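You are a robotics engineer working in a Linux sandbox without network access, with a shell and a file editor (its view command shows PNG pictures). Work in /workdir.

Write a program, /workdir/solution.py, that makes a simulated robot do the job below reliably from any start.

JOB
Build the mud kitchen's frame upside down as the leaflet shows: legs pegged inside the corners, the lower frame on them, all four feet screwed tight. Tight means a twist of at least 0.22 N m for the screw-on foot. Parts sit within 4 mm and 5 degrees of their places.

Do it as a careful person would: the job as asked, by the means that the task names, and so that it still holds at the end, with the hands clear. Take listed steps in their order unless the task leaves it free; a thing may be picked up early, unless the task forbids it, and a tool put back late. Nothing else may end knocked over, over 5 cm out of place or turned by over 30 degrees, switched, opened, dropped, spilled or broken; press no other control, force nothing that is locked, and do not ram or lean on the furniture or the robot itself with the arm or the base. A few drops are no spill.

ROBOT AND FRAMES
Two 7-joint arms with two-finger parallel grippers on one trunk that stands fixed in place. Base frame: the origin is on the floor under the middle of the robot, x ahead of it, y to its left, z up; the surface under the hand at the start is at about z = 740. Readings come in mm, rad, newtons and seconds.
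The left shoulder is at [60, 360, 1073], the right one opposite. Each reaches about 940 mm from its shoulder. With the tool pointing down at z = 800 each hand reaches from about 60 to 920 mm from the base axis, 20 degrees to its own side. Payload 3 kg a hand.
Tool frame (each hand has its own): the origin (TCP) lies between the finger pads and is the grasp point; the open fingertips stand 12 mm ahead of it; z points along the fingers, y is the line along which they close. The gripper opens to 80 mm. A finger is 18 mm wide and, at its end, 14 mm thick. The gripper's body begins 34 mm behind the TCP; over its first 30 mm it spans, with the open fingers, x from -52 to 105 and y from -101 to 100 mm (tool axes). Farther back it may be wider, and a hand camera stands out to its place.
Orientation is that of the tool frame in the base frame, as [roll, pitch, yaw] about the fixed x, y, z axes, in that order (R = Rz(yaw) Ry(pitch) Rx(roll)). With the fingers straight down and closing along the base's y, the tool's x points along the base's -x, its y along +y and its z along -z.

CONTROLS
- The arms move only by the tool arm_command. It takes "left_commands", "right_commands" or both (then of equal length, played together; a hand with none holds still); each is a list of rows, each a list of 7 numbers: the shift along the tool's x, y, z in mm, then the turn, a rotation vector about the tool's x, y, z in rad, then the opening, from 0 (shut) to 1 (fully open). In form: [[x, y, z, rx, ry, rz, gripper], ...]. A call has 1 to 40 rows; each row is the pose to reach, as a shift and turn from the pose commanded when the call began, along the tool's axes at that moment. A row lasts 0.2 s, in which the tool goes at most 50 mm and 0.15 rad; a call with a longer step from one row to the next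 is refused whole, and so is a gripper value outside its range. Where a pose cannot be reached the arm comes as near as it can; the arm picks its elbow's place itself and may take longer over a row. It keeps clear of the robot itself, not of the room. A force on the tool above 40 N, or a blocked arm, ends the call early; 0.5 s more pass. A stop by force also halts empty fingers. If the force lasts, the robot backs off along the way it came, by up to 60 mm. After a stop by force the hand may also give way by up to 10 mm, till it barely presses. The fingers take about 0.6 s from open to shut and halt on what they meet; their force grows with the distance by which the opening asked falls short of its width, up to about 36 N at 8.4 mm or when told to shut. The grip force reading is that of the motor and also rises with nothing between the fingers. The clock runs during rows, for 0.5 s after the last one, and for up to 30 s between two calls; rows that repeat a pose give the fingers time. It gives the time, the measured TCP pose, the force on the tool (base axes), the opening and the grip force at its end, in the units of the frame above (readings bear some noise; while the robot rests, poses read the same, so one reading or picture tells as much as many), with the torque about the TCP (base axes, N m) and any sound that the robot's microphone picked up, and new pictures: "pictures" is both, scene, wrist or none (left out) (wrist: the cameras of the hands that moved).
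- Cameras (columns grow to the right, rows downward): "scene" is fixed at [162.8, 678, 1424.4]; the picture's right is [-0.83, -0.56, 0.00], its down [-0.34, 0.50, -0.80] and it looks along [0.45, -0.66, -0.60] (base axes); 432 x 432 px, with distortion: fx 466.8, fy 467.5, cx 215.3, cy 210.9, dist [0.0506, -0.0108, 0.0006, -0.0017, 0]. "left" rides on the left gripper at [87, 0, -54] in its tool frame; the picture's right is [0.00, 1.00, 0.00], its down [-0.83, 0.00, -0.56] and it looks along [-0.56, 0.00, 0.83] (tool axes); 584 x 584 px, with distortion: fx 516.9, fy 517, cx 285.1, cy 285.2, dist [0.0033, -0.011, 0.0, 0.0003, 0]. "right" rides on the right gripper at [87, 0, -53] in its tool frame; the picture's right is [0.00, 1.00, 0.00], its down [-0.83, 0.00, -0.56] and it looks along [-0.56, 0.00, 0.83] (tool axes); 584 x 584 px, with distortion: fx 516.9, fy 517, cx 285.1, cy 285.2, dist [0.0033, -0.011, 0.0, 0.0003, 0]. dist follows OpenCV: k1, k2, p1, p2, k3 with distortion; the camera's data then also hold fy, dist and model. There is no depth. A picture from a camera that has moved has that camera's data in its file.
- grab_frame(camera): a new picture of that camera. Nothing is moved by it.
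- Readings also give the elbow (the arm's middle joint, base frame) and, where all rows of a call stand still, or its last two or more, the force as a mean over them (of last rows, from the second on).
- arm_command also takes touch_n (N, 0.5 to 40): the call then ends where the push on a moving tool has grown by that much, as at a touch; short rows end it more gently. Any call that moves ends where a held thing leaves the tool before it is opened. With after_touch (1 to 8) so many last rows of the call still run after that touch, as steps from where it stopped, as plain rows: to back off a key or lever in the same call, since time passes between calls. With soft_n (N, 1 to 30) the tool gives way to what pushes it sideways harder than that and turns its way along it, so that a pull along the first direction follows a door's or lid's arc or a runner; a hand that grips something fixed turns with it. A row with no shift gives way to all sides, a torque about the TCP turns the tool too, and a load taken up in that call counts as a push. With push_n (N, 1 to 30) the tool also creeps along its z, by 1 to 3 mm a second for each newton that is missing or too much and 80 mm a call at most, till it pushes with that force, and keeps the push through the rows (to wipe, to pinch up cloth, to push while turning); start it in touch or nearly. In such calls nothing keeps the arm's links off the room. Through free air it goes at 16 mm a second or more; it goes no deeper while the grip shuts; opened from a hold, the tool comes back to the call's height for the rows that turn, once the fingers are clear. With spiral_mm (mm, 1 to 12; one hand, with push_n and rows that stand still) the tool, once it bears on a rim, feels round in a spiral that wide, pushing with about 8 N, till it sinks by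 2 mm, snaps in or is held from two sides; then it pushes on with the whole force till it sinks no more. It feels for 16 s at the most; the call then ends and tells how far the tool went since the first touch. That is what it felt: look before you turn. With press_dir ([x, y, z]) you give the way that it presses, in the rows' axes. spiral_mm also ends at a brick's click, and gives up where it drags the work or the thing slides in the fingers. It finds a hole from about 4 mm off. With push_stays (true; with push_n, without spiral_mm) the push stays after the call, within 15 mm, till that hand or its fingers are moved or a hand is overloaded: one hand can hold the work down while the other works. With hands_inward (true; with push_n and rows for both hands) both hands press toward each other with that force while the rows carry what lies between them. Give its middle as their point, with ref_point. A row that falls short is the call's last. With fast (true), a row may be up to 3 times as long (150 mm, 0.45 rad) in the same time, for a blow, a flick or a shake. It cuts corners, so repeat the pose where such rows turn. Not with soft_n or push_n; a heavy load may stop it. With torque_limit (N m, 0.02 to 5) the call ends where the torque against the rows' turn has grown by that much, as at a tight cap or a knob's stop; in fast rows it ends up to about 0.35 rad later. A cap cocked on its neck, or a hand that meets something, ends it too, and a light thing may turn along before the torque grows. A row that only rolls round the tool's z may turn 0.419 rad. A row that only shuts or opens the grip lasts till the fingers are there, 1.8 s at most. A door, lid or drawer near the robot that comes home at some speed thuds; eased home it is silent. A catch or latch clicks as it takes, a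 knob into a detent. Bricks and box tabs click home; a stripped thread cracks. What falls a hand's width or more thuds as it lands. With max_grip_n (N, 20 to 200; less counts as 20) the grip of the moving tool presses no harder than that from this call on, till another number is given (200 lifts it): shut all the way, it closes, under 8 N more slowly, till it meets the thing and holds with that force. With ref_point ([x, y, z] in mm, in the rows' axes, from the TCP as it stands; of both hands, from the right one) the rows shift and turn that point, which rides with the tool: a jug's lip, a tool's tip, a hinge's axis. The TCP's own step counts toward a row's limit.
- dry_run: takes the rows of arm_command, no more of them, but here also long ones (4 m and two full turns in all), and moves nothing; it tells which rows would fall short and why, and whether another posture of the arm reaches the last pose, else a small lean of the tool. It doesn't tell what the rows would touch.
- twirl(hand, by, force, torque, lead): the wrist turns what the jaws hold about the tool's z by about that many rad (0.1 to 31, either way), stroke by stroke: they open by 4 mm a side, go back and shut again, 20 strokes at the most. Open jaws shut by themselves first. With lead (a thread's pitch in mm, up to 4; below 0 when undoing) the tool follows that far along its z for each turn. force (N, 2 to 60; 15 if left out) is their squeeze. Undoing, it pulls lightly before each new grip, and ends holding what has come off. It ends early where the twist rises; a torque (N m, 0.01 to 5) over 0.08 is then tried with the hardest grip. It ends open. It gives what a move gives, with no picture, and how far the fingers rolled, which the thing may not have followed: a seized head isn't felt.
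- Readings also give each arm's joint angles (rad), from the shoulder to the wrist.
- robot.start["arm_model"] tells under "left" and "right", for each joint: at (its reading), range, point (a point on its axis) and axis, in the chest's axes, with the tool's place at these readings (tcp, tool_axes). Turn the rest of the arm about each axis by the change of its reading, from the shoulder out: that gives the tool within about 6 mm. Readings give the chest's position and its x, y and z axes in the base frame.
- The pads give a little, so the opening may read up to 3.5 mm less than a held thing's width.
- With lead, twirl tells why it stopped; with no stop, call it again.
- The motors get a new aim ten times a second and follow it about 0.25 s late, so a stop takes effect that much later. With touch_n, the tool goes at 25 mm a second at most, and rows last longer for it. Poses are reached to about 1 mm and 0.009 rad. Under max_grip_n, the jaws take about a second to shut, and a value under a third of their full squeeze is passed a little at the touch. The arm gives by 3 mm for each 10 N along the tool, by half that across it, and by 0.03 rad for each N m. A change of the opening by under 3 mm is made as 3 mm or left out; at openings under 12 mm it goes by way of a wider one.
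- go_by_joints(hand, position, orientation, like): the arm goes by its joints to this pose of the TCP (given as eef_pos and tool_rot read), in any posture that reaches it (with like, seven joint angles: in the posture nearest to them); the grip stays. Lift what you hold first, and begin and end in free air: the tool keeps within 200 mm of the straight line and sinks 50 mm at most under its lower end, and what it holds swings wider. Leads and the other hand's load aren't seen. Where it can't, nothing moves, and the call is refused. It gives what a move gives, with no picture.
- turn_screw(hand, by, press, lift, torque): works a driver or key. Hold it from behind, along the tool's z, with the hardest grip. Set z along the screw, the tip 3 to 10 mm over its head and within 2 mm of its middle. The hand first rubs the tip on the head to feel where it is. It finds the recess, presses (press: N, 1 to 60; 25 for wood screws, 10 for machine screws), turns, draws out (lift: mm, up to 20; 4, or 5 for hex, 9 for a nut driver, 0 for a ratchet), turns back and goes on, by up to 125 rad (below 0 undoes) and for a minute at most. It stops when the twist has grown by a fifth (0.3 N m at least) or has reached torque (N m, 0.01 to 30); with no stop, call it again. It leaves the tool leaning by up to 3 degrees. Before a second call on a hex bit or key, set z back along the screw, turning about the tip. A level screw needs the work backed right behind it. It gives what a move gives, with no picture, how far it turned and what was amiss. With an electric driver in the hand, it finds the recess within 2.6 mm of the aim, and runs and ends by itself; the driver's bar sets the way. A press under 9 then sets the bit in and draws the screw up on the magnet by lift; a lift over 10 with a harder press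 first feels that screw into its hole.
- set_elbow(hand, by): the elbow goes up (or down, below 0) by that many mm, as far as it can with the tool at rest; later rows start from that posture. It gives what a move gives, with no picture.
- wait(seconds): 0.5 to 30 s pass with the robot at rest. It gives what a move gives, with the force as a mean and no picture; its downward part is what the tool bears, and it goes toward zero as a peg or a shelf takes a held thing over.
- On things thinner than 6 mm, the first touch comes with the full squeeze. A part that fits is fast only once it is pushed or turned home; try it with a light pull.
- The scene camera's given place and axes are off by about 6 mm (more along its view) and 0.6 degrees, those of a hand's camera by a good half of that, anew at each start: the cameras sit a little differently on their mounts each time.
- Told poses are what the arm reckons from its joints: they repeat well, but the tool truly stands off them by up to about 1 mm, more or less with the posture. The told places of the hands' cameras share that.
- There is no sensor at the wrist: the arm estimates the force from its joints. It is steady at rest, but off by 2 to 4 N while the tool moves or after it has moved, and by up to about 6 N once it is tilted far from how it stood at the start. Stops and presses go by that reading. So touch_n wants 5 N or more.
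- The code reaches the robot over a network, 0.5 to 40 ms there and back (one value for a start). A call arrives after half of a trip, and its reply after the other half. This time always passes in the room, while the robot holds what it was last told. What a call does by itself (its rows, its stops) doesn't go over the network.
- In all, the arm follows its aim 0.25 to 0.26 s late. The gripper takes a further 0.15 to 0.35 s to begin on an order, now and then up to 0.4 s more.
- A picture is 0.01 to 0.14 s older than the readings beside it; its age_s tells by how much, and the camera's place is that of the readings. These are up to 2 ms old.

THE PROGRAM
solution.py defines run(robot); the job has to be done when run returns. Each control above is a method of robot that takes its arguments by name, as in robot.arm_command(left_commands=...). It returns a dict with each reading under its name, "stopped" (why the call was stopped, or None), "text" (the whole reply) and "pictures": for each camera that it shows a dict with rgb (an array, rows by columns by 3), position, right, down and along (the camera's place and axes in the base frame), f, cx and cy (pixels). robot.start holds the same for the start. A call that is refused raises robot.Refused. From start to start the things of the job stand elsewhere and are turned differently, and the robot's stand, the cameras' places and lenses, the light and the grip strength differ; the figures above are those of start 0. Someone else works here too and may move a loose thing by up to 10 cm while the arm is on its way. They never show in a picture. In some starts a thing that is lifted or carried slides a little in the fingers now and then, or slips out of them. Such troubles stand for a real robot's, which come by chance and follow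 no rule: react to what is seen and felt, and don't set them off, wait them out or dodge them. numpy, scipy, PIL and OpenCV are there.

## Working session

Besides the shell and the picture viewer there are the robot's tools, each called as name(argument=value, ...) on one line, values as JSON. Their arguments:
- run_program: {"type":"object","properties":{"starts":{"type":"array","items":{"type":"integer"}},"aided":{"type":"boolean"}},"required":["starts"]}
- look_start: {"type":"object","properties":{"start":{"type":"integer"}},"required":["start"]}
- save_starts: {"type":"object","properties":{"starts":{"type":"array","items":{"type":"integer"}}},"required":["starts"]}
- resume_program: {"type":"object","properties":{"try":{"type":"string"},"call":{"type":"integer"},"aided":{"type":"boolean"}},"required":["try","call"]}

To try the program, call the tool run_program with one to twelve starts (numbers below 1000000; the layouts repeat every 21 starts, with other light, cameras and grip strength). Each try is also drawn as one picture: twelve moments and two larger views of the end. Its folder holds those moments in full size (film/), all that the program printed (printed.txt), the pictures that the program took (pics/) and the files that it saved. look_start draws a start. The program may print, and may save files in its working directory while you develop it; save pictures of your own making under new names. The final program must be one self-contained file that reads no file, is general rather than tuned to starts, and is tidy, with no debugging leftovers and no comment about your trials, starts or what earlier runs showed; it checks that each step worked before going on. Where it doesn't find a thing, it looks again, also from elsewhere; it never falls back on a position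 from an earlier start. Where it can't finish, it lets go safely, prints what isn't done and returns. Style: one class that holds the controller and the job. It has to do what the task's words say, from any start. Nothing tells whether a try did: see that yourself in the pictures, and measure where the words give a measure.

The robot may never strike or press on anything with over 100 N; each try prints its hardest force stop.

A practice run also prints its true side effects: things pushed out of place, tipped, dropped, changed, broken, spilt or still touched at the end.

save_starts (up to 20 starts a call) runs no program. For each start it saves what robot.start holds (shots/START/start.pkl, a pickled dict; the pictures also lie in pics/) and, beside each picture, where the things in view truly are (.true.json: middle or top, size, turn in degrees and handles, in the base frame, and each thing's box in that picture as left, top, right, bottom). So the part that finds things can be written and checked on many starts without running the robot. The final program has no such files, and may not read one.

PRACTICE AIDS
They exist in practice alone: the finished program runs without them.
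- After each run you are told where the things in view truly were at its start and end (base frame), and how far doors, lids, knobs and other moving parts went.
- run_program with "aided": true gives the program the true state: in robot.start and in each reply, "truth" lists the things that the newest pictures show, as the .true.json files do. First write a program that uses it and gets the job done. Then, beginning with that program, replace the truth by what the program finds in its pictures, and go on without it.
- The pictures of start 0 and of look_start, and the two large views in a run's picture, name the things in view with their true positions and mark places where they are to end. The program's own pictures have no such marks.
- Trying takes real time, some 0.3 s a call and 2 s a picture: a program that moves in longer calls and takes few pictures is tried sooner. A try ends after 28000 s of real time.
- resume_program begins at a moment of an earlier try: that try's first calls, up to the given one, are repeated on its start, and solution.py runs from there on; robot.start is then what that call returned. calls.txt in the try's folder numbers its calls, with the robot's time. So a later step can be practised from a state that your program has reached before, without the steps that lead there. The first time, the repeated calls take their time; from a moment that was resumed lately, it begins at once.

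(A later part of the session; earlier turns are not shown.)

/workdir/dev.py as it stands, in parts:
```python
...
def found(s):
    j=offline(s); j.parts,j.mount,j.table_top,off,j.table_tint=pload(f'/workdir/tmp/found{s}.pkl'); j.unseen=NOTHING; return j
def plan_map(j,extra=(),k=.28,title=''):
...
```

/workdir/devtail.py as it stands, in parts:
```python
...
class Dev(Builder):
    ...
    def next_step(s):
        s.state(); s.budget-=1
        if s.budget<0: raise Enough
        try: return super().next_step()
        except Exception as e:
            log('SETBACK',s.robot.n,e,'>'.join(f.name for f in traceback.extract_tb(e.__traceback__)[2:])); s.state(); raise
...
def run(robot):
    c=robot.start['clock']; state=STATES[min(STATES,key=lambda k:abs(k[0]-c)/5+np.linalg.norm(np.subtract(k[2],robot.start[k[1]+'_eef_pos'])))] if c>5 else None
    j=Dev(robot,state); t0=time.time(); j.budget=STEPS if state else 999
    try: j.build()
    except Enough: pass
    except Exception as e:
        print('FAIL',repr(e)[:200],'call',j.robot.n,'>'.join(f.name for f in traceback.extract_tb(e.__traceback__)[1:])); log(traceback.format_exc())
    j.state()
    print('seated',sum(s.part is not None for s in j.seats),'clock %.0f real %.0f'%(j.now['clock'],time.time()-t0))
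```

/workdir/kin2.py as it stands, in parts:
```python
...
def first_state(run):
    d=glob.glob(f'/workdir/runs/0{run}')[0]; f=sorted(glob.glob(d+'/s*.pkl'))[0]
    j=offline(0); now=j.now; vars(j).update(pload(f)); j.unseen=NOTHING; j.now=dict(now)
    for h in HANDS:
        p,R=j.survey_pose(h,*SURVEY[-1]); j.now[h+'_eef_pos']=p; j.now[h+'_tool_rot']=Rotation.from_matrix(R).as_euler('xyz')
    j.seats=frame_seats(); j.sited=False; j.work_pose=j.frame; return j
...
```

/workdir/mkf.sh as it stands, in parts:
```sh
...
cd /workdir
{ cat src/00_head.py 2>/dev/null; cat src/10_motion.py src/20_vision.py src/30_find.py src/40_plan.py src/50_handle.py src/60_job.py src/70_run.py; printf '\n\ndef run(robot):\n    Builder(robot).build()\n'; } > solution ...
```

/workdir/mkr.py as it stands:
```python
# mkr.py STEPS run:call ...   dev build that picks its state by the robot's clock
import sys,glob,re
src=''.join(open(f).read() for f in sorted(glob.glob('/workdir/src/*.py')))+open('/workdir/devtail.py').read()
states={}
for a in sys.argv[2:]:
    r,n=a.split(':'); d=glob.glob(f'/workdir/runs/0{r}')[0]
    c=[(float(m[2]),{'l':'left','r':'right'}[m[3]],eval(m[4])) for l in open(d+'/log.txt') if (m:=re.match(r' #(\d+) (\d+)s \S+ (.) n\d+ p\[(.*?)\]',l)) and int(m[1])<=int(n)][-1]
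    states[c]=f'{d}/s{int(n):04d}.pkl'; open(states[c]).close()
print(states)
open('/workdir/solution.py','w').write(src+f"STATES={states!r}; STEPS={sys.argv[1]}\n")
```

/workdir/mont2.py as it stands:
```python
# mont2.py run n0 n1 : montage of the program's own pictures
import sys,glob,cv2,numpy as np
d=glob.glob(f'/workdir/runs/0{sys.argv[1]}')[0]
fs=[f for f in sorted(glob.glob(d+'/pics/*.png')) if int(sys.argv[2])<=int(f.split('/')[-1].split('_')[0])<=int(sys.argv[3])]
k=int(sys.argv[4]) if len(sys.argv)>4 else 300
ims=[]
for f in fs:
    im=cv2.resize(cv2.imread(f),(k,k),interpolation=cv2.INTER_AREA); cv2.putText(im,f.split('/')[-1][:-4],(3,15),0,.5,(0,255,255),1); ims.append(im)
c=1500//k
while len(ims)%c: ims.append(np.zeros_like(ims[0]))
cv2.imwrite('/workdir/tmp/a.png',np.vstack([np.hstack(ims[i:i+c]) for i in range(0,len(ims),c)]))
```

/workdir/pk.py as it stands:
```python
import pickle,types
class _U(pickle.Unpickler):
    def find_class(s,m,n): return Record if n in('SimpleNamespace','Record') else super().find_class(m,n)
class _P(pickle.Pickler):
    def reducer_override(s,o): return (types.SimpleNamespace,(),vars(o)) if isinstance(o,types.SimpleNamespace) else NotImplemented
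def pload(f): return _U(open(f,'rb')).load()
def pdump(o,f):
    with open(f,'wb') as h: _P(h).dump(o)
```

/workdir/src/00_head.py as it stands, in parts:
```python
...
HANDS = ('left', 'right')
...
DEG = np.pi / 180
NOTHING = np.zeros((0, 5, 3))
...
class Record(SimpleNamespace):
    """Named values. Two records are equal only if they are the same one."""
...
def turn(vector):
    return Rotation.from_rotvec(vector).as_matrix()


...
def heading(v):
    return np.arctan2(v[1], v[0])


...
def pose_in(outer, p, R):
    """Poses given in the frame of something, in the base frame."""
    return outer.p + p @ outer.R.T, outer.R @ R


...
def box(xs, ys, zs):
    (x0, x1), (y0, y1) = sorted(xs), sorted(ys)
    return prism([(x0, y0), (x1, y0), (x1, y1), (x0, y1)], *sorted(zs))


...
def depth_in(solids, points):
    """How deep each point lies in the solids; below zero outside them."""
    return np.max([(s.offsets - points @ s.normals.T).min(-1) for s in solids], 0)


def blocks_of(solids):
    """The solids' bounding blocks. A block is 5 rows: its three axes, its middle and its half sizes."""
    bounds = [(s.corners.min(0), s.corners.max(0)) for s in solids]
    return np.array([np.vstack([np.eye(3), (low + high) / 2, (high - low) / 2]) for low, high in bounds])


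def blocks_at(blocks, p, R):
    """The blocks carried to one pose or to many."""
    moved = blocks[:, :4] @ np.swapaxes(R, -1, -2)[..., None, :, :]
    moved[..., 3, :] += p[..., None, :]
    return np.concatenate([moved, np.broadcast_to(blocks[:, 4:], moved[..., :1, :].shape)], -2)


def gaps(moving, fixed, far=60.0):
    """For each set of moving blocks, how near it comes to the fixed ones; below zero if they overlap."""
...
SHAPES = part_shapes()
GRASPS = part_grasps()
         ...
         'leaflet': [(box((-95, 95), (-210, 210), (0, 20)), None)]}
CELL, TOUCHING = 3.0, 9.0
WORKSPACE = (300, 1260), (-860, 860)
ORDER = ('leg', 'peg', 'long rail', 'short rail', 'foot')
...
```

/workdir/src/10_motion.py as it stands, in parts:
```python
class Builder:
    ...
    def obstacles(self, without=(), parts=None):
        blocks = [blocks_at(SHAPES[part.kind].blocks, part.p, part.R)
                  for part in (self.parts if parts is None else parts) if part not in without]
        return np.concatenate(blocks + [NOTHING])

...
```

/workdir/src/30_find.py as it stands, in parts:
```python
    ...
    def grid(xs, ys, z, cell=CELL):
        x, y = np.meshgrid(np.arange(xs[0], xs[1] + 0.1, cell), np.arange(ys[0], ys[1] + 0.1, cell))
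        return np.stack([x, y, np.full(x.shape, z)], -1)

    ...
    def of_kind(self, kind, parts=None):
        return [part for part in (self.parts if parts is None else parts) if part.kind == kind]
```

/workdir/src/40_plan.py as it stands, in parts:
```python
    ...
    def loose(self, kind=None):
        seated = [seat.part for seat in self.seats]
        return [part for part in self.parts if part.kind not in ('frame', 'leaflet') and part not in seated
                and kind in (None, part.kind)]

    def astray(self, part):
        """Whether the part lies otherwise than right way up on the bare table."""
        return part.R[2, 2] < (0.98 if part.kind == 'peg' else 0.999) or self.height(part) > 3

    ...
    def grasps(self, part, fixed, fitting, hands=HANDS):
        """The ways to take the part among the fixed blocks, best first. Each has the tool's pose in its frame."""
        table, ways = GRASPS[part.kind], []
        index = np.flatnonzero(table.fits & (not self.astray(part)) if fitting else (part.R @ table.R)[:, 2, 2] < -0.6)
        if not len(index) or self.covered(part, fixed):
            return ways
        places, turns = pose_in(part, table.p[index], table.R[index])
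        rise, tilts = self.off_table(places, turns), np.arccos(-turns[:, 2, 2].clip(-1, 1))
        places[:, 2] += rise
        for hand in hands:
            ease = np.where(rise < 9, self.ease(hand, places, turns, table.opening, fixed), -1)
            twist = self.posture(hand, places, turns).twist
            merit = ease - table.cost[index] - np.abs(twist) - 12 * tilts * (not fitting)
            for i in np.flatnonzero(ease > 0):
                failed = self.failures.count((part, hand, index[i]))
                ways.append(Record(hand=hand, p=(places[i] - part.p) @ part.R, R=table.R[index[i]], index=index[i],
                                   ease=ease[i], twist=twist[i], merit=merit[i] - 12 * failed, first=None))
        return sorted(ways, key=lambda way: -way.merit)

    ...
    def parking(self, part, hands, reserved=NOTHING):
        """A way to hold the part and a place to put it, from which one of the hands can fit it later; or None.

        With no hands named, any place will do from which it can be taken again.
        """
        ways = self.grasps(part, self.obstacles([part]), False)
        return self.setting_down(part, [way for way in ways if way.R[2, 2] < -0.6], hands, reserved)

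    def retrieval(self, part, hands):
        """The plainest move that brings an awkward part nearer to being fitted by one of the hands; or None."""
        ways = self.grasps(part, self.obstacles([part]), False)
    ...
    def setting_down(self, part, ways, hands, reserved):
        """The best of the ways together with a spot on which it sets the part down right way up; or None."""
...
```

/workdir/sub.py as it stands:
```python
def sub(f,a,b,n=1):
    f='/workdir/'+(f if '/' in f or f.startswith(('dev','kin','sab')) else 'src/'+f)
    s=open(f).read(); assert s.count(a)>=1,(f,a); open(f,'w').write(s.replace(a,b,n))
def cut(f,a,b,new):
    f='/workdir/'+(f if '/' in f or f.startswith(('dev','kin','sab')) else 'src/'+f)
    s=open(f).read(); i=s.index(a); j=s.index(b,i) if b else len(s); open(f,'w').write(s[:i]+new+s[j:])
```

View /workdir/runs/048_start20/film.png

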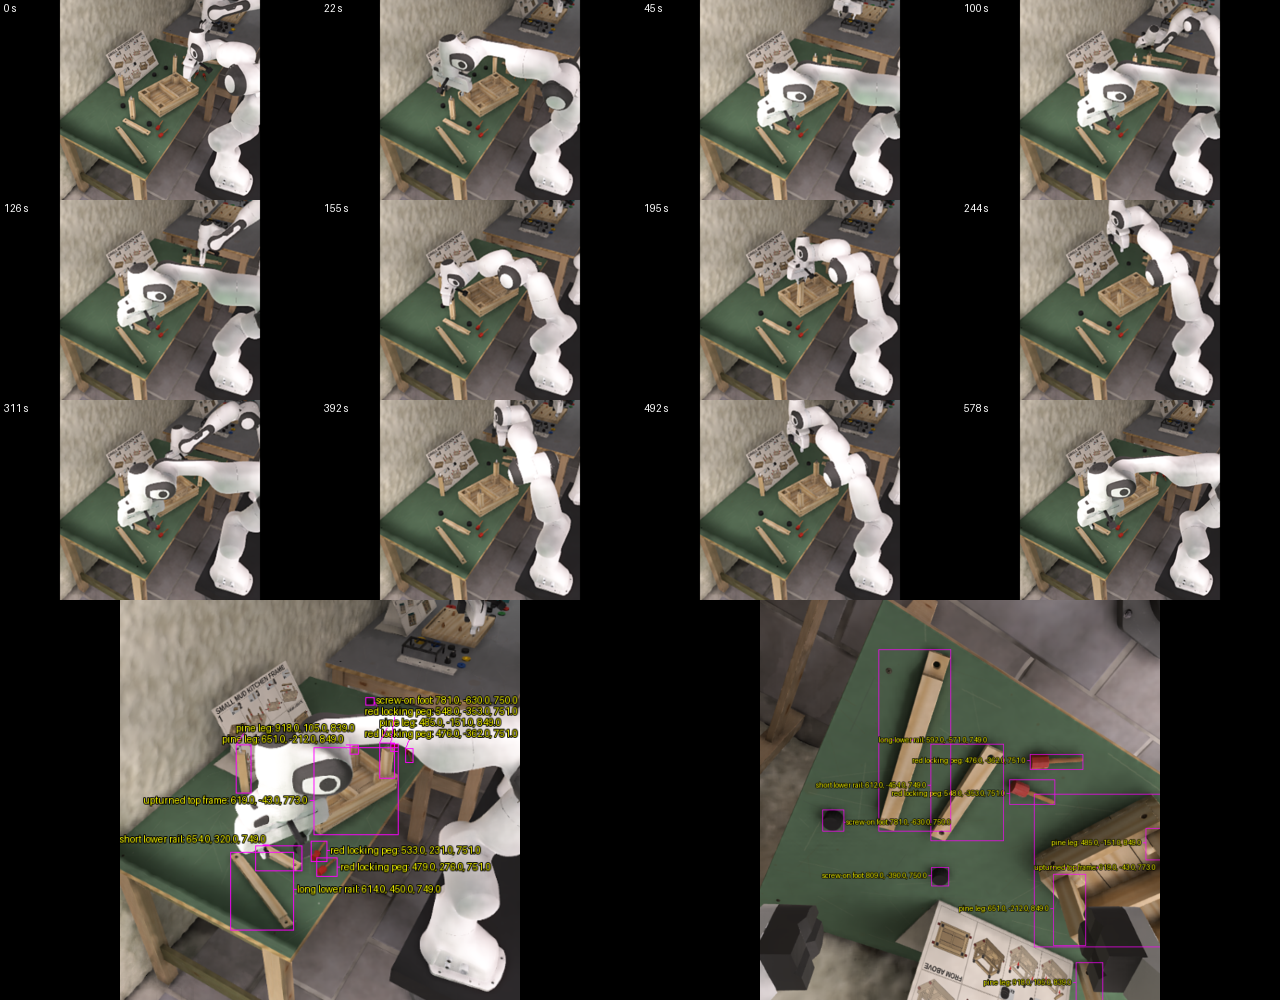

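```bash
cd /workdir && cat kin.py kin.sh kin2.py layouts.py | cut -c1-260; ls tmp | head -50; ls shots
```

```text
# planner-only dry simulation: moves succeed, pictures are skipped
exec(open('/workdir/dev.py').read()); exec(load_src())
import re,traceback
class Kin(Builder):
    log=''
    def follow(s,hand,places,turns,**o):
        s.rowsn+=len(places); sl=s.posture(hand,places,turns).slack.min()
        if sl<-3: s.log+=f' [slack {sl:.0f} {s.doing} {places[s.posture(hand,places,turns).slack.argmin()].round()} {s.posture(hand,places[-1],turns[-1]).twist:.1f} '+[x.name for x in traceback.extract_stack() if x.name in('push_peg','bring','hover','look_at',
        n=dict(s.now); n[hand+'_eef_pos']=places[-1]; n[hand+'_tool_rot']=Rotation.from_matrix(turns[-1]).as_euler('xyz'); n['stopped']=None
        n[hand+'_grip_width']=s.opening[hand] or (s.grip_width(s.attempt[0],turns[-1]) if s.attempt else 0); s.take(n)
        if o.get('touch_n') in (5,6) and s.doing=='foot': return 'touch'
    def go(s,hand,p,R):
        s.goal=(hand,p,R); super().go(hand,p,R)
    def rehearse(s,g):
        c=super().rehearse(g); s.log+=f'{c},'; return c
    def look(s,h): s.looks+=1
    def go_home(s,h):
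        s.now=dict(s.now); s.now[h+'_joint angles']=HOME_JOINTS; super().go_home(h)
    def recheck(s,*a): pass
    def see_frame(s,*a): pass
    def fit(s,parts,*a,**k):
        for p in parts: p.quality=1
    def roll(s,*a,**k): pass
    def stud_tip(s,v,e): return e
    def tighten(s,hand,seat): s.shift(hand,50*Z)
    def force(s,hand):
        s.k=-getattr(s,'k',-1); return Z*10*s.k
    def grip_foot(s,*a): pass
    def wind_back(s,*a): pass
    def pick(s,part,way):
        s.doing=part.kind; s.log+=f' {way.hand[0].upper()}{part.kind[:3]}'; s.src=part.p; tilt=np.degrees(np.arccos(np.clip(-(part.R@way.R)[2,2],-1,1)))
        if tilt>1 and part.kind!='peg': s.log+='/%.0f'%tilt
        super().pick(part,way)
    def put_down(s,h,spot): s.log+='(%.0f,%.0f>%.0f,%.0f)'%(*s.src[:2]/10,*spot.p[:2]/10); super().put_down(h,spot)
for st in map(int,sys.argv[1:] if __name__=="__main__" else []):
    j=found(st); j.__class__=Kin; j.frame=j.of_kind('frame')[0]; t0=time.time(); j.rowsn=j.looks=0; j.doing=''
    try:
        for h in sorted(HANDS,key=lambda h:-abs(j.tool(h)[0][1]))*2: j.go_home(h)
        j.work_pose=j.frame
        for k in range(70):
            if not j.next_step(): break
    except Setback as e:
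        j.log+=f' !!! {e} '+'>'.join(f.name for f in traceback.extract_tb(e.__traceback__)[2:])
        j.robot=None; j.now={k:v for k,v in j.now.items() if k!='pictures'}; pdump(vars(j),f'/workdir/tmp/kin{st}.pkl')
    j.log=re.sub(r'( [LR](peg|lon|sho)){8}',' ..',j.log)
    print(st,j.log,f'| {j.rowsn*.2:.0f}s {j.looks}pics cpu{time.time()-t0:.0f}',flush=True)
export OMP_NUM_THREADS=1 OPENBLAS_NUM_THREADS=1; (python3 kin.py 0 1 2 3 4 5 6 7 8 9 > tmp/o1 2>&1 &  python3 kin.py 10 11 12 13 14 15 16 17 18 19 > tmp/o2 2>&1; wait); cat tmp/o1 tmp/o2
# planner-only dry simulation from the first state of real runs
__name__='x'
exec(open('/workdir/kin.py').read())
import os
def first_state(run):
    d=glob.glob(f'/workdir/runs/0{run}')[0]; f=sorted(glob.glob(d+'/s*.pkl'))[0]
    j=offline(0); now=j.now; vars(j).update(pload(f)); j.unseen=NOTHING; j.now=dict(now)
    for h in HANDS:
        p,R=j.survey_pose(h,*SURVEY[-1]); j.now[h+'_eef_pos']=p; j.now[h+'_tool_rot']=Rotation.from_matrix(R).as_euler('xyz')
    j.seats=frame_seats(); j.sited=False; j.work_pose=j.frame; return j
if len(sys.argv)>1 and sys.argv[0].endswith('kin2.py'):
  for run in sys.argv[1:]:
    j=first_state(run); j.__class__=Kin; t0=time.time(); j.rowsn=j.looks=0; j.doing=''
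    try:
        for k in range(70):
            if not j.next_step(): break
    except Setback as e:
        j.log+=f' !!! {e} '+'>'.join(f.name for f in traceback.extract_tb(e.__traceback__)[2:])
    j.log=re.sub(r'( [LR](peg|lon|sho)){8}',' ..',j.log)
    print(run,int(run.split('start')[1])%21,j.log,f'| {j.rowsn*.2:.0f}s cpu{time.time()-t0:.0f}',flush=True)
import json,glob,numpy as np
def layout(s):
    seen=[]
    for f in sorted(glob.glob(f'/workdir/shots/{s}/pics/*.true.json')):
        for t in json.load(open(f))['things']:
            if not any(np.linalg.norm(np.array(t['centre'])-u['centre'])<3 for u in seen): seen.append(t)
    return seen
a.png
a1.py
a2.py
a3.py
a4.py
a5.py
all.py
b.png
c1.py
c2.py
c3.py
crop.py
dbg1.py
dbg_route.py
e1.py
e2.py
e3.py
exphead.py
f1.py
found0.pkl
found1.pkl
found10.pkl
found11.pkl
found12.pkl
found13.pkl
found14.pkl
found15.pkl
found16.pkl
found17.pkl
found18.pkl
found19.pkl
found2.pkl
found3.pkl
found4.pkl
found5.pkl
found6.pkl
found7.pkl
found8.pkl
found9.pkl
g1.py
k.py
k2.py
kin1.pkl
kin14.pkl
kin6.pkl
kin8.pkl
kin9.pkl
lay.py
m0.pkl
m_left0.png
0
1
10
11
12
13
14
15
16
17
18
19
2
3
4
5
6
7
8
9
```

```bash
cd /workdir && python3 - <<'E'
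from sub import sub
sub('devtail.py',"j.budget=STEPS if state else 999","j.budget=STEPS if state or STEPS==0 else 999")
E
python3 mkr.py 0
```

```text
{}
```

run_program(starts=[20], aided=true)

```text
start 20: the program ran to its end; ended at 52 s after 34 calls; force stops 0; side effects: none; picture: runs/049_start20/film.png
truly, at the start (base frame, mm): upturned top frame middle [619.0, -43.0, 773.0], turned -110.0 degrees; pine leg middle [721.0, 259.0, 839.0], turned 109.0 degrees; red locking peg middle [479.0, 276.0, 751.0], turned -26.0 degrees; pine leg middle [621.0, -367.0, 839.0], turned -86.0 degrees; red locking peg middle [476.0, -362.0, 751.0], turned 20.0 degrees; pine leg middle [703.0, -291.0, 839.0], turned -71.0 degrees; red locking peg middle [548.0, -353.0, 751.0], turned -8.0 degrees; pine leg middle [918.0, 105.0, 839.0], turned -150.0 degrees; red locking peg middle [533.0, 231.0, 751.0], turned -11.0 degrees; long lower rail middle [614.0, 450.0, 749.0], turned 155.0 degrees; short lower rail middle [654.0, 320.0, 749.0], turned -5.0 degrees; long lower rail middle [592.0, -571.0, 749.0], turned 12.0 degrees; short lower rail middle [612.0, -454.0, 749.0], turned 3.0 degrees; screw-on foot middle [843.0, 205.0, 750.0], turned -55.0 degrees; screw-on foot middle [836.0, -202.0, 750.0], turned -110.0 degrees; screw-on foot middle [801.0, -326.0, 750.0], turned -128.0 degrees
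truly, at the end (base frame, mm): upturned top frame middle [619.0, -43.0, 773.0], turned -110.0 degrees; pine leg middle [721.0, 259.0, 839.0], turned 109.0 degrees; red locking peg middle [479.0, 276.0, 751.0], turned -26.0 degrees; pine leg middle [621.0, -367.0, 839.0], turned -86.0 degrees; red locking peg middle [476.0, -362.0, 751.0], turned 20.0 degrees; pine leg middle [703.0, -291.0, 839.0], turned -71.0 degrees; red locking peg middle [548.0, -353.0, 751.0], turned -8.0 degrees; pine leg middle [918.0, 105.0, 839.0], turned -150.0 degrees; red locking peg middle [533.0, 231.0, 751.0], turned -11.0 degrees; long lower rail middle [614.0, 450.0, 749.0], turned 155.0 degrees; short lower rail middle [654.0, 320.0, 749.0], turned -5.0 degrees; long lower rail middle [592.0, -571.0, 749.0], turned 12.0 degrees; short lower rail middle [612.0, -454.0, 749.0], turned 3.0 degrees; screw-on foot middle [843.0, 205.0, 750.0], turned -55.0 degrees; screw-on foot middle [836.0, -202.0, 750.0], turned -110.0 degrees; screw-on foot middle [801.0, -326.0, 750.0], turned -128.0 degrees
seated 0 clock 52 real 60
```

```bash
cd /workdir && cat > tmp/d20.py <<'E'
import sys; sys.argv=['x']
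exec(open('/workdir/kin2.py').read())
j=first_state('49_start20')
for p in j.parts: print(p.kind,p.p,round(np.degrees(heading(p.R[:,0]))))
leg=max(j.loose('leg'),key=lambda p:p.p[0])
T=GRASPS['leg']
for name,fixed in (('all',j.obstacles([leg])),('none',NOTHING),('leaflet',j.obstacles(parts=j.of_kind('leaflet'))),('noleaf',j.obstacles([leg]+j.of_kind('leaflet')))):
    w=j.grasps(leg,fixed,False); print(name,len(w),[(x.hand[0],x.p.round().tolist(),round(np.degrees(np.arccos(-x.R[2,2]))),round(x.ease)) for x in w[:6]])
cv2.imwrite('/workdir/tmp/a.png',plan_map(j,k=.6))
E
python3 tmp/d20.py; python3 mont2.py 49_start20 0 12 370; cp tmp/a.png tmp/b.png; python3 tmp/d20.py >/dev/null
```

```text
frame [620.2  -42.5  739.72] -110
long rail [613.77 450.33 749.02] 155
long rail [ 592.84 -571.93  748.65] -168
leg [721.51 259.62 740.05] 109
leg [ 704.28 -291.54  740.07] 109
leg [ 621.8  -367.37  740.  ] 94
leg [918.75 105.24 740.09] 31
short rail [654.68 320.95 748.86] -4
short rail [ 613.28 -454.46  748.57] 3
peg [ 550.68 -367.64  750.62] 96
peg [ 485.31 -374.37  750.52] 124
peg [532.43 245.82 750.69] -87
foot [ 803.1  -326.35  740.29] 1
foot [ 837.27 -201.72  740.35] 6
foot [597.08 258.02 740.27] -1
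foot [844.2  205.41 740.22] 0
leaflet [ 996.73 -148.08  740.08] -5
peg [482.11 289.83 750.61] -102
all 0 []
none 0 []
leaflet 0 []
noleaf 0 []
```

View /workdir/tmp/a.png

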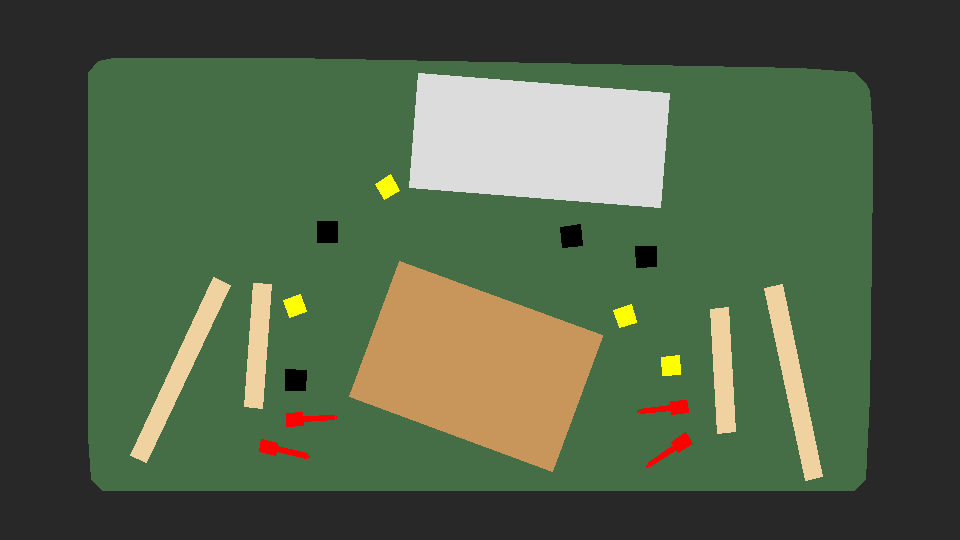

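View /workdir/tmp/b.png

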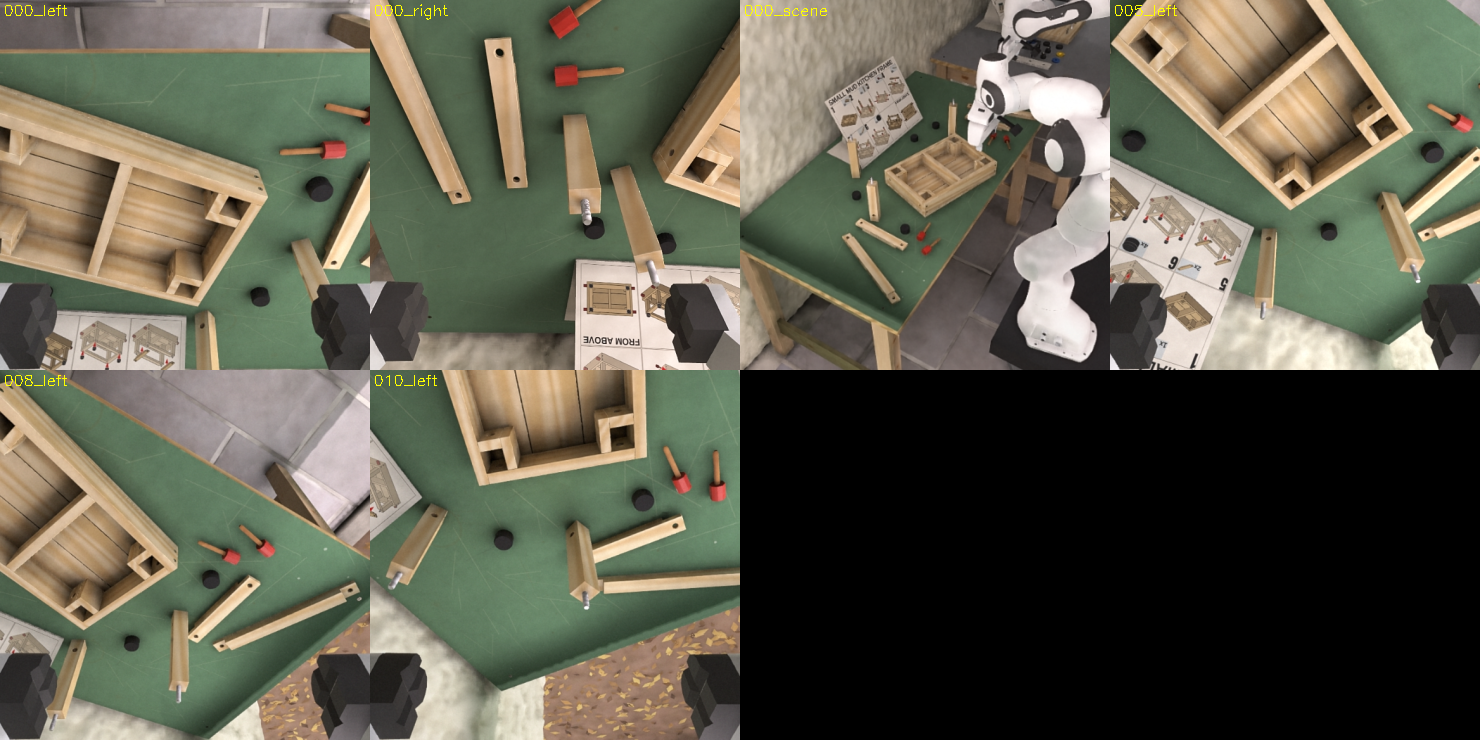

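```bash
cd /workdir && nproc && free -g | head -2 && cat > tmp/d21.py <<'E'
import sys; sys.argv=['x']
exec(open('/workdir/kin2.py').read())
js=[found(s) for s in range(20)]+[first_state('49_start20')]
pdump([([Record(kind=p.kind,p=p.p,R=p.R,quality=1) for p in j.parts],j.table_top,j.shoulder) for j in js],'/workdir/tmp/layouts.pkl')
for s,j in enumerate(js):
    f=j.of_kind('frame')[0]; l=j.of_kind('leaflet')[0]; c=j.table_top.corners
    d={k:sorted(round(min(np.linalg.norm((p.p-j.shoulder[h])[:2]) for h in HANDS)) for p in j.of_kind(k)) for k in ORDER}
    print(s,'sh',j.shoulder['left'].round(),'fr',f.p[:2].round(),round(np.degrees(heading(f.R[:,0]))),'lf',l.p[:2].round(),round(np.degrees(heading(l.R[:,0]))),'tb',c.min(0)[:2].round(),c.max(0)[:2].round(),'far',[v[-1] for v in d.values()])
grid([plan_map(j,k=.19,title=str(s)) for s,j in enumerate(js)],'/workdir/tmp/a.png',5)
for k in ORDER:
    g=[]
    for j in js:
        for p in j.of_kind(k):
            g.append([gaps(j.obstacles(parts=[p])[None],j.obstacles(parts=[q for q in j.parts if q is not p and (q.kind==kk if kk else q.kind in ORDER)]),300)[0] for kk in('frame','leaflet',None)]+[depth_in([j.table_top],pose_in(p,SHAPES[k].bounds.corners,p.R)[0]*(1,1,0)+(0,0,j.table_top.corners[:,2].mean())).min()])
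    print(k,np.sort(g,0)[:5].round().T.tolist())
E
python3 tmp/d21.py
```

```text
2
               total        used        free      shared  buff/cache   available
Mem:               3           0           3           0           0           3
0 sh [  60.  360. 1073.] fr [ 685. -172.] 100 lf [962. -91.] 0 tb [ 408. -804.] [1134.  498.] far [729, 528, 584, 610, 756]
1 sh [  60.  360. 1073.] fr [749. -12.] 0 lf [1078.   60.] -5 tb [ 510. -600.] [1140.  702.] far [727, 603, 883, 804, 792]
2 sh [  60.  360. 1073.] fr [630.  77.] 171 lf [1001.  100.] 2 tb [ 414. -600.] [1122.  702.] far [722, 549, 633, 533, 779]
3 sh [  60.  360. 1073.] fr [667. -99.] 40 lf [1001.  -67.] -2 tb [ 408. -756.] [1128.  546.] far [900, 490, 690, 557, 829]
4 sh [  60.  360. 1073.] fr [563. -60.] -179 lf [942. -84.] -2 tb [ 360. -648.] [1080.  642.] far [777, 459, 599, 665, 675]
5 sh [  60.  360. 1073.] fr [616.   4.] 74 lf [1009.  -73.] 1 tb [ 414. -648.] [1128.  648.] far [853, 498, 720, 503, 822]
6 sh [  60.  360. 1073.] fr [654.  35.] -104 lf [1038.   36.] 2 tb [ 462. -600.] [1140.  696.] far [853, 601, 769, 548, 860]
7 sh [  60.  360. 1073.] fr [616.  69.] 11 lf [945.  81.] -3 tb [ 360. -600.] [1086.  696.] far [724, 507, 585, 530, 813]
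8 sh [  60.  360. 1073.] fr [634.  13.] 94 lf [1008.   18.] 1 tb [ 408. -648.] [1128.  648.] far [713, 526, 629, 497, 840]
9 sh [  60.  360. 1073.] fr [567.  -4.] 89 lf [ 911. -117.] 14 tb [ 360. -648.] [1080.  648.] far [781, 449, 649, 496, 711]
10 sh [  60.  360. 1073.] fr [ 574. -147.] 90 lf [ 947. -168.] 1 tb [ 360. -798.] [1068.  498.] far [716, 538, 663, 479, 811]
11 sh [  60.  360. 1073.] fr [581. -71.] -95 lf [961. -71.] 0 tb [ 366. -708.] [1092.  594.] far [819, 447, 504, 786, 722]
12 sh [  60.  360. 1073.] fr [595. -13.] -66 lf [974.  87.] -3 tb [ 414. -648.] [1128.  648.] far [847, 515, 780, 578, 821]
13 sh [  60.  360. 1073.] fr [625.  50.] 90 lf [980.  73.] -2 tb [ 414. -600.] [1134.  702.] far [815, 599, 632, 650, 812]
14 sh [  60.  360. 1073.] fr [620. -64.] 96 lf [1000.   32.] -3 tb [ 414. -696.] [1122.  594.] far [881, 550, 553, 618, 773]
15 sh [  60.  360. 1073.] fr [ 634. -113.] -94 lf [ 972. -149.] 0 tb [ 414. -750.] [1134.  552.] far [802, 540, 761, 623, 801]
16 sh [  60.  360. 1073.] fr [578. -84.] 85 lf [947. -15.] -1 tb [ 360. -702.] [1074.  594.] far [767, 526, 725, 525, 782]
17 sh [  60.  360. 1073.] fr [650. -60.] -162 lf [ 996. -188.] 2 tb [ 414. -750.] [1128.  540.] far [753, 526, 656, 500, 729]
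18 sh [  60.  360. 1073.] fr [ 646. -116.] 177 lf [1003. -177.] 1 tb [ 414. -744.] [1128.  546.] far [794, 530, 747, 635, 759]
19 sh [  60.  360. 1073.] fr [596. -38.] -133 lf [946.  70.] 2 tb [ 360. -702.] [1086.  594.] far [732, 467, 581, 497, 609]
20 sh [  60.  360. 1073.] fr [620. -42.] -110 lf [ 997. -148.] -5 tb [ 414. -704.] [1134.  604.] far [896, 491, 573, 596, 799]
leg [[15.0, 17.0, 18.0, 18.0, 20.0], [11.0, 19.0, 20.0, 22.0, 28.0], [16.0, 18.0, 18.0, 18.0, 19.0], [27.0, 83.0, 84.0, 93.0, 94.0]]
peg [[21.0, 23.0, 23.0, 24.0, 25.0], [234.0, 235.0, 258.0, 260.0, 267.0], [16.0, 16.0, 16.0, 16.0, 18.0], [15.0, 19.0, 21.0, 22.0, 23.0]]
long rail [[69.0, 75.0, 94.0, 103.0, 187.0], [35.0, 65.0, 87.0, 100.0, 123.0], [19.0, 19.0, 19.0, 20.0, 21.0], [5.0, 9.0, 13.0, 16.0, 19.0]]
short rail [[38.0, 42.0, 66.0, 124.0, 128.0], [43.0, 66.0, 103.0, 113.0, 135.0], [16.0, 16.0, 18.0, 19.0, 19.0], [18.0, 19.0, 22.0, 26.0, 26.0]]
foot [[19.0, 21.0, 27.0, 28.0, 31.0], [29.0, 30.0, 36.0, 37.0, 39.0], [18.0, 20.0, 20.0, 21.0, 22.0], [-9.0, 0.0, 8.0, 14.0, 16.0]]
```

View /workdir/tmp/a.png

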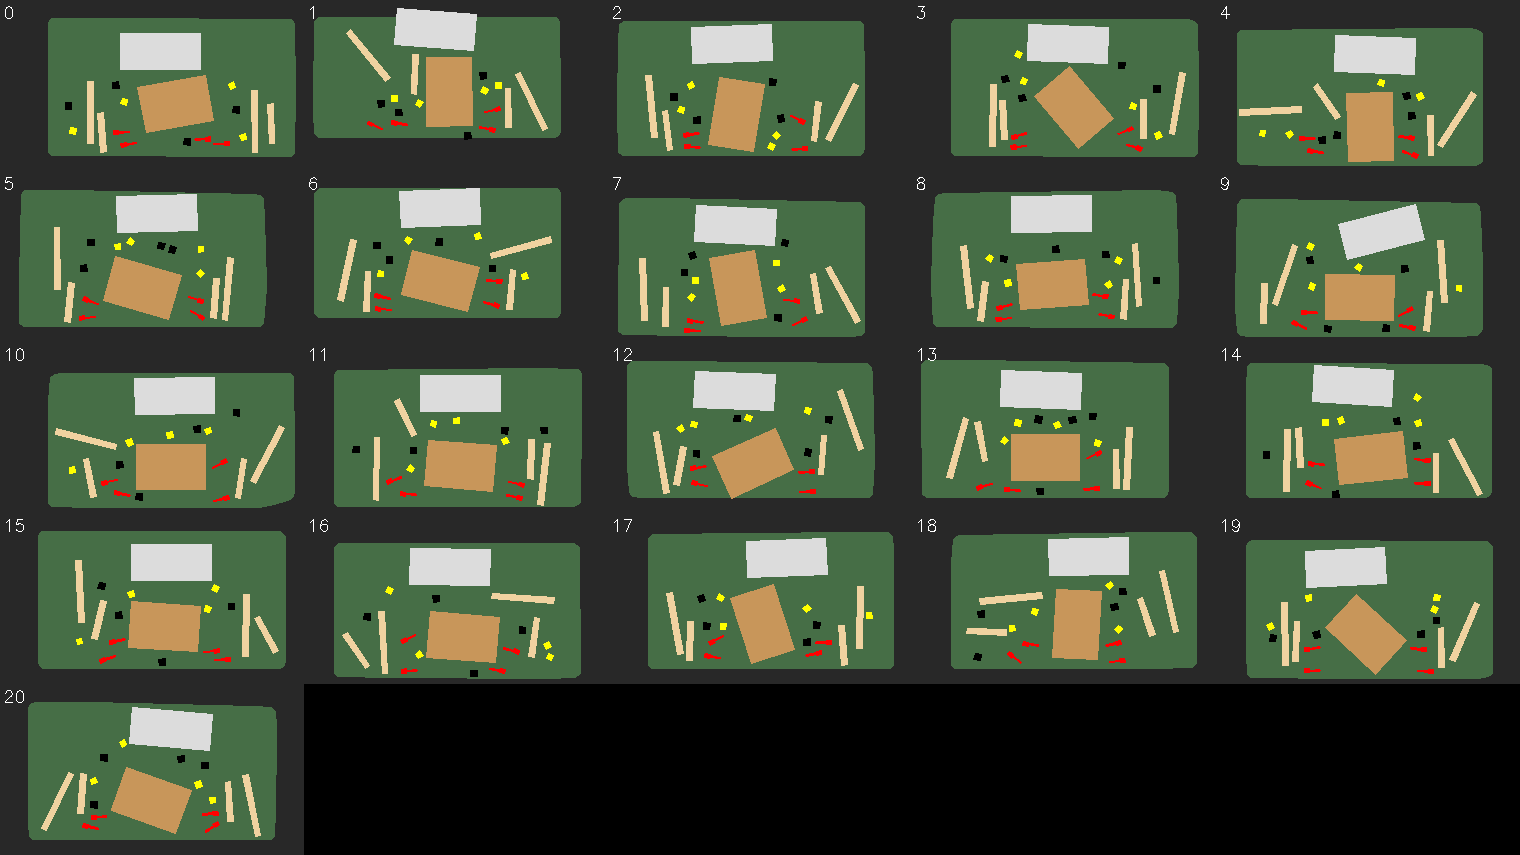

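```bash
cd /workdir && python3 - <<'E'
from sub import sub
sub('40_plan.py','''        """The ways to take the part among the fixed blocks, best first. Each has the tool's pose in its frame."""
        table, ways = GRASPS[part.kind], []
        index = np.flatnonzero(table.fits & (not self.astray(part)) if fitting else (part.R @ table.R)[:, 2, 2] < -0.6)
''','''        """The ways to take the part among the fixed blocks, best first. Each has the tool's pose in its frame.

        The hand comes from above; only to a standing leg may it come from the side, as the last choice.
        """
        table, ways, in_order = GRASPS[part.kind], [], not self.astray(part)
        steep = -(part.R @ table.R)[:, 2, 2] > (FROM_SIDE if part.kind == 'leg' and in_order else FROM_ABOVE)
        index = np.flatnonzero(table.fits & in_order if fitting else steep)
''')
sub('40_plan.py',"""np.abs(twist) - 12 * tilts * (not fitting)
""","""np.abs(twist) - 12 * tilts * (not fitting)
            merit -= 30 * (np.cos(tilts) < FROM_ABOVE)
""")
sub('40_plan.py',"""        ways = self.grasps(part, self.obstacles([part]), False)
        return self.setting_down(part, [way for way in ways if way.R[2, 2] < -0.6], hands, reserved)
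""","""        ways = self.grasps(part, self.obstacles([part]), False)
        if self.astray(part):
            ways = [way for way in ways if -way.R[2, 2] > FROM_ABOVE]
        return self.setting_down(part, ways, hands, reserved)
""")
sub('00_head.py',"CELL, TOUCHING =","FROM_ABOVE, FROM_SIDE = np.cos([53 * DEG, 80 * DEG])\nCELL, TOUCHING =")
E
cat > kin3.py <<'E'
# planner-only dry simulation on made-up layouts
import sys,os
ARGS=sys.argv[1:]; MAIN=sys.argv[0].endswith('kin3.py'); sys.argv=['x']
exec(open('/workdir/kin2.py').read())
POOL=pload('/workdir/tmp/layouts.pkl')
def origin(t): c=t.corners; return np.array([c[:,0].min(),(c[:,1].min()+c[:,1].max())/2,0])
FAR={'leg':905,'foot':865,'peg':620,'long rail':885,'short rail':810}
def made_up(seed):
    r=np.random.default_rng(seed); j=first_state('49_start20')
    while True:
        base,table,_=POOL[r.integers(21)]; o=origin(table); m=r.choice([1,-1])
        off=o*(1,m,1)
        j.table_top=box((off[0],off[0]+715),(off[1]-650,off[1]+650),(table.corners[:,2].min(),table.corners[:,2].max()))
        def draw(kind,side,jit):
            while True:
                ps,t,_=POOL[r.integers(21)]; c=[p for p in ps if p.kind==kind]; p=c[r.integers(len(c))]
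                q=p.p-origin(t); yaw=heading(p.R[:,0]); s=np.sign(q[1])*side if side else r.choice([1,-1])
                q=q*(1,s,1)+off+np.r_[r.normal(0,jit,2),0]; yaw=yaw*s+r.normal(0,.03 if kind=='leaflet' else .15)
                if kind in('leg','foot'): yaw=r.uniform(-3.14,3.14)
                R=turn(Z*(yaw-heading(p.R[:,0])))@p.R
                return Record(kind=kind,p=q,R=R,quality=1,support=100)
        j.parts=[]; ok=True
        for kind,side in [('frame',0),('leaflet',0)]+[(k,s) for k in('peg','peg','short rail','long rail','leg','leg','foot','foot') for s in(1,-1)]:
            for _ in range(300):
                p=draw(kind,side,{'frame':12,'leaflet':8,'peg':20}.get(kind,35))
                own=blocks_at(blocks_of([SHAPES[kind].bounds]) if kind=='frame' else SHAPES[kind].blocks,p.p,p.R)
                if j.parts and gaps(own[None],j.obstacles())[0]<16: continue
                pts=pose_in(p,SHAPES[kind].bounds.corners,p.R)[0]; pts[:,2]=j.table_top.corners[:,2].mean()
                if kind!='leaflet' and depth_in([j.table_top],pts).min()<(-5 if kind=='frame' else 8): continue
                if kind in FAR and min(np.linalg.norm((p.p-j.shoulder[h])[:2]) for h in HANDS)>FAR[kind]: continue
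                j.parts.append(p); break
            else: ok=False; break
        if ok: break
    j.frame=j.work_pose=j.parts[0]; return j
def simulate(j):
    j.__class__=Kin; t0=time.time(); j.rowsn=j.looks=0; j.doing=''; setbacks=0
    for k in range(90):
        try:
            j.attempt=None
            if not j.next_step(): break
        except Setback as e:
            j.log+=f' !!! {e} '+'>'.join(f.name for f in traceback.extract_tb(e.__traceback__)[2:]); j.failed=True; break
    else: j.log+=' !!! endless'
    j.log=re.sub(r'( [LR](peg|lon|sho)){8}',' ..',j.log)
    return j.log+f' | {j.rowsn*.2:.0f}s cpu{time.time()-t0:.0f}'
if MAIN:
    for a in ARGS:
        j=first_state(a) if '_' in a else made_up(int(a))
        out=simulate(j)
        if '!!!' in out: j.robot=None; j.now={k:v for k,v in j.now.items() if k!='pictures'}; pdump(vars(j),f'/workdir/tmp/fail{a}.pkl')
        print(a,out,flush=True)
E
export OMP_NUM_THREADS=1 OPENBLAS_NUM_THREADS=1
cat > tmp/d22.py <<'E'
exec(open('/workdir/kin3.py').read())
grid([plan_map(made_up(s),k=.19,title=str(s)) for s in range(20)],'/workdir/tmp/a.png',5)
E
python3 tmp/d22.py & python3 kin3.py 49_start20; wait
```

```text
Traceback (most recent call last):
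  File "/workdir/kin3.py", line 49, in <module>
    out=simulate(j)
  File "/workdir/kin3.py", line 40, in simulate
    if not j.next_step(): break
           ~~~~~~~~~~~^^
  File "<string>", line 2028, in next_step
  File "<string>", line 1705, in relocate
  File "<string>", line 33, in pick
  File "<string>", line 1609, in pick
  File "<string>", line 1533, in hover
  File "<string>", line 450, in raise_elbow
AttributeError: 'Record' object has no attribute 'set_elbow'
```

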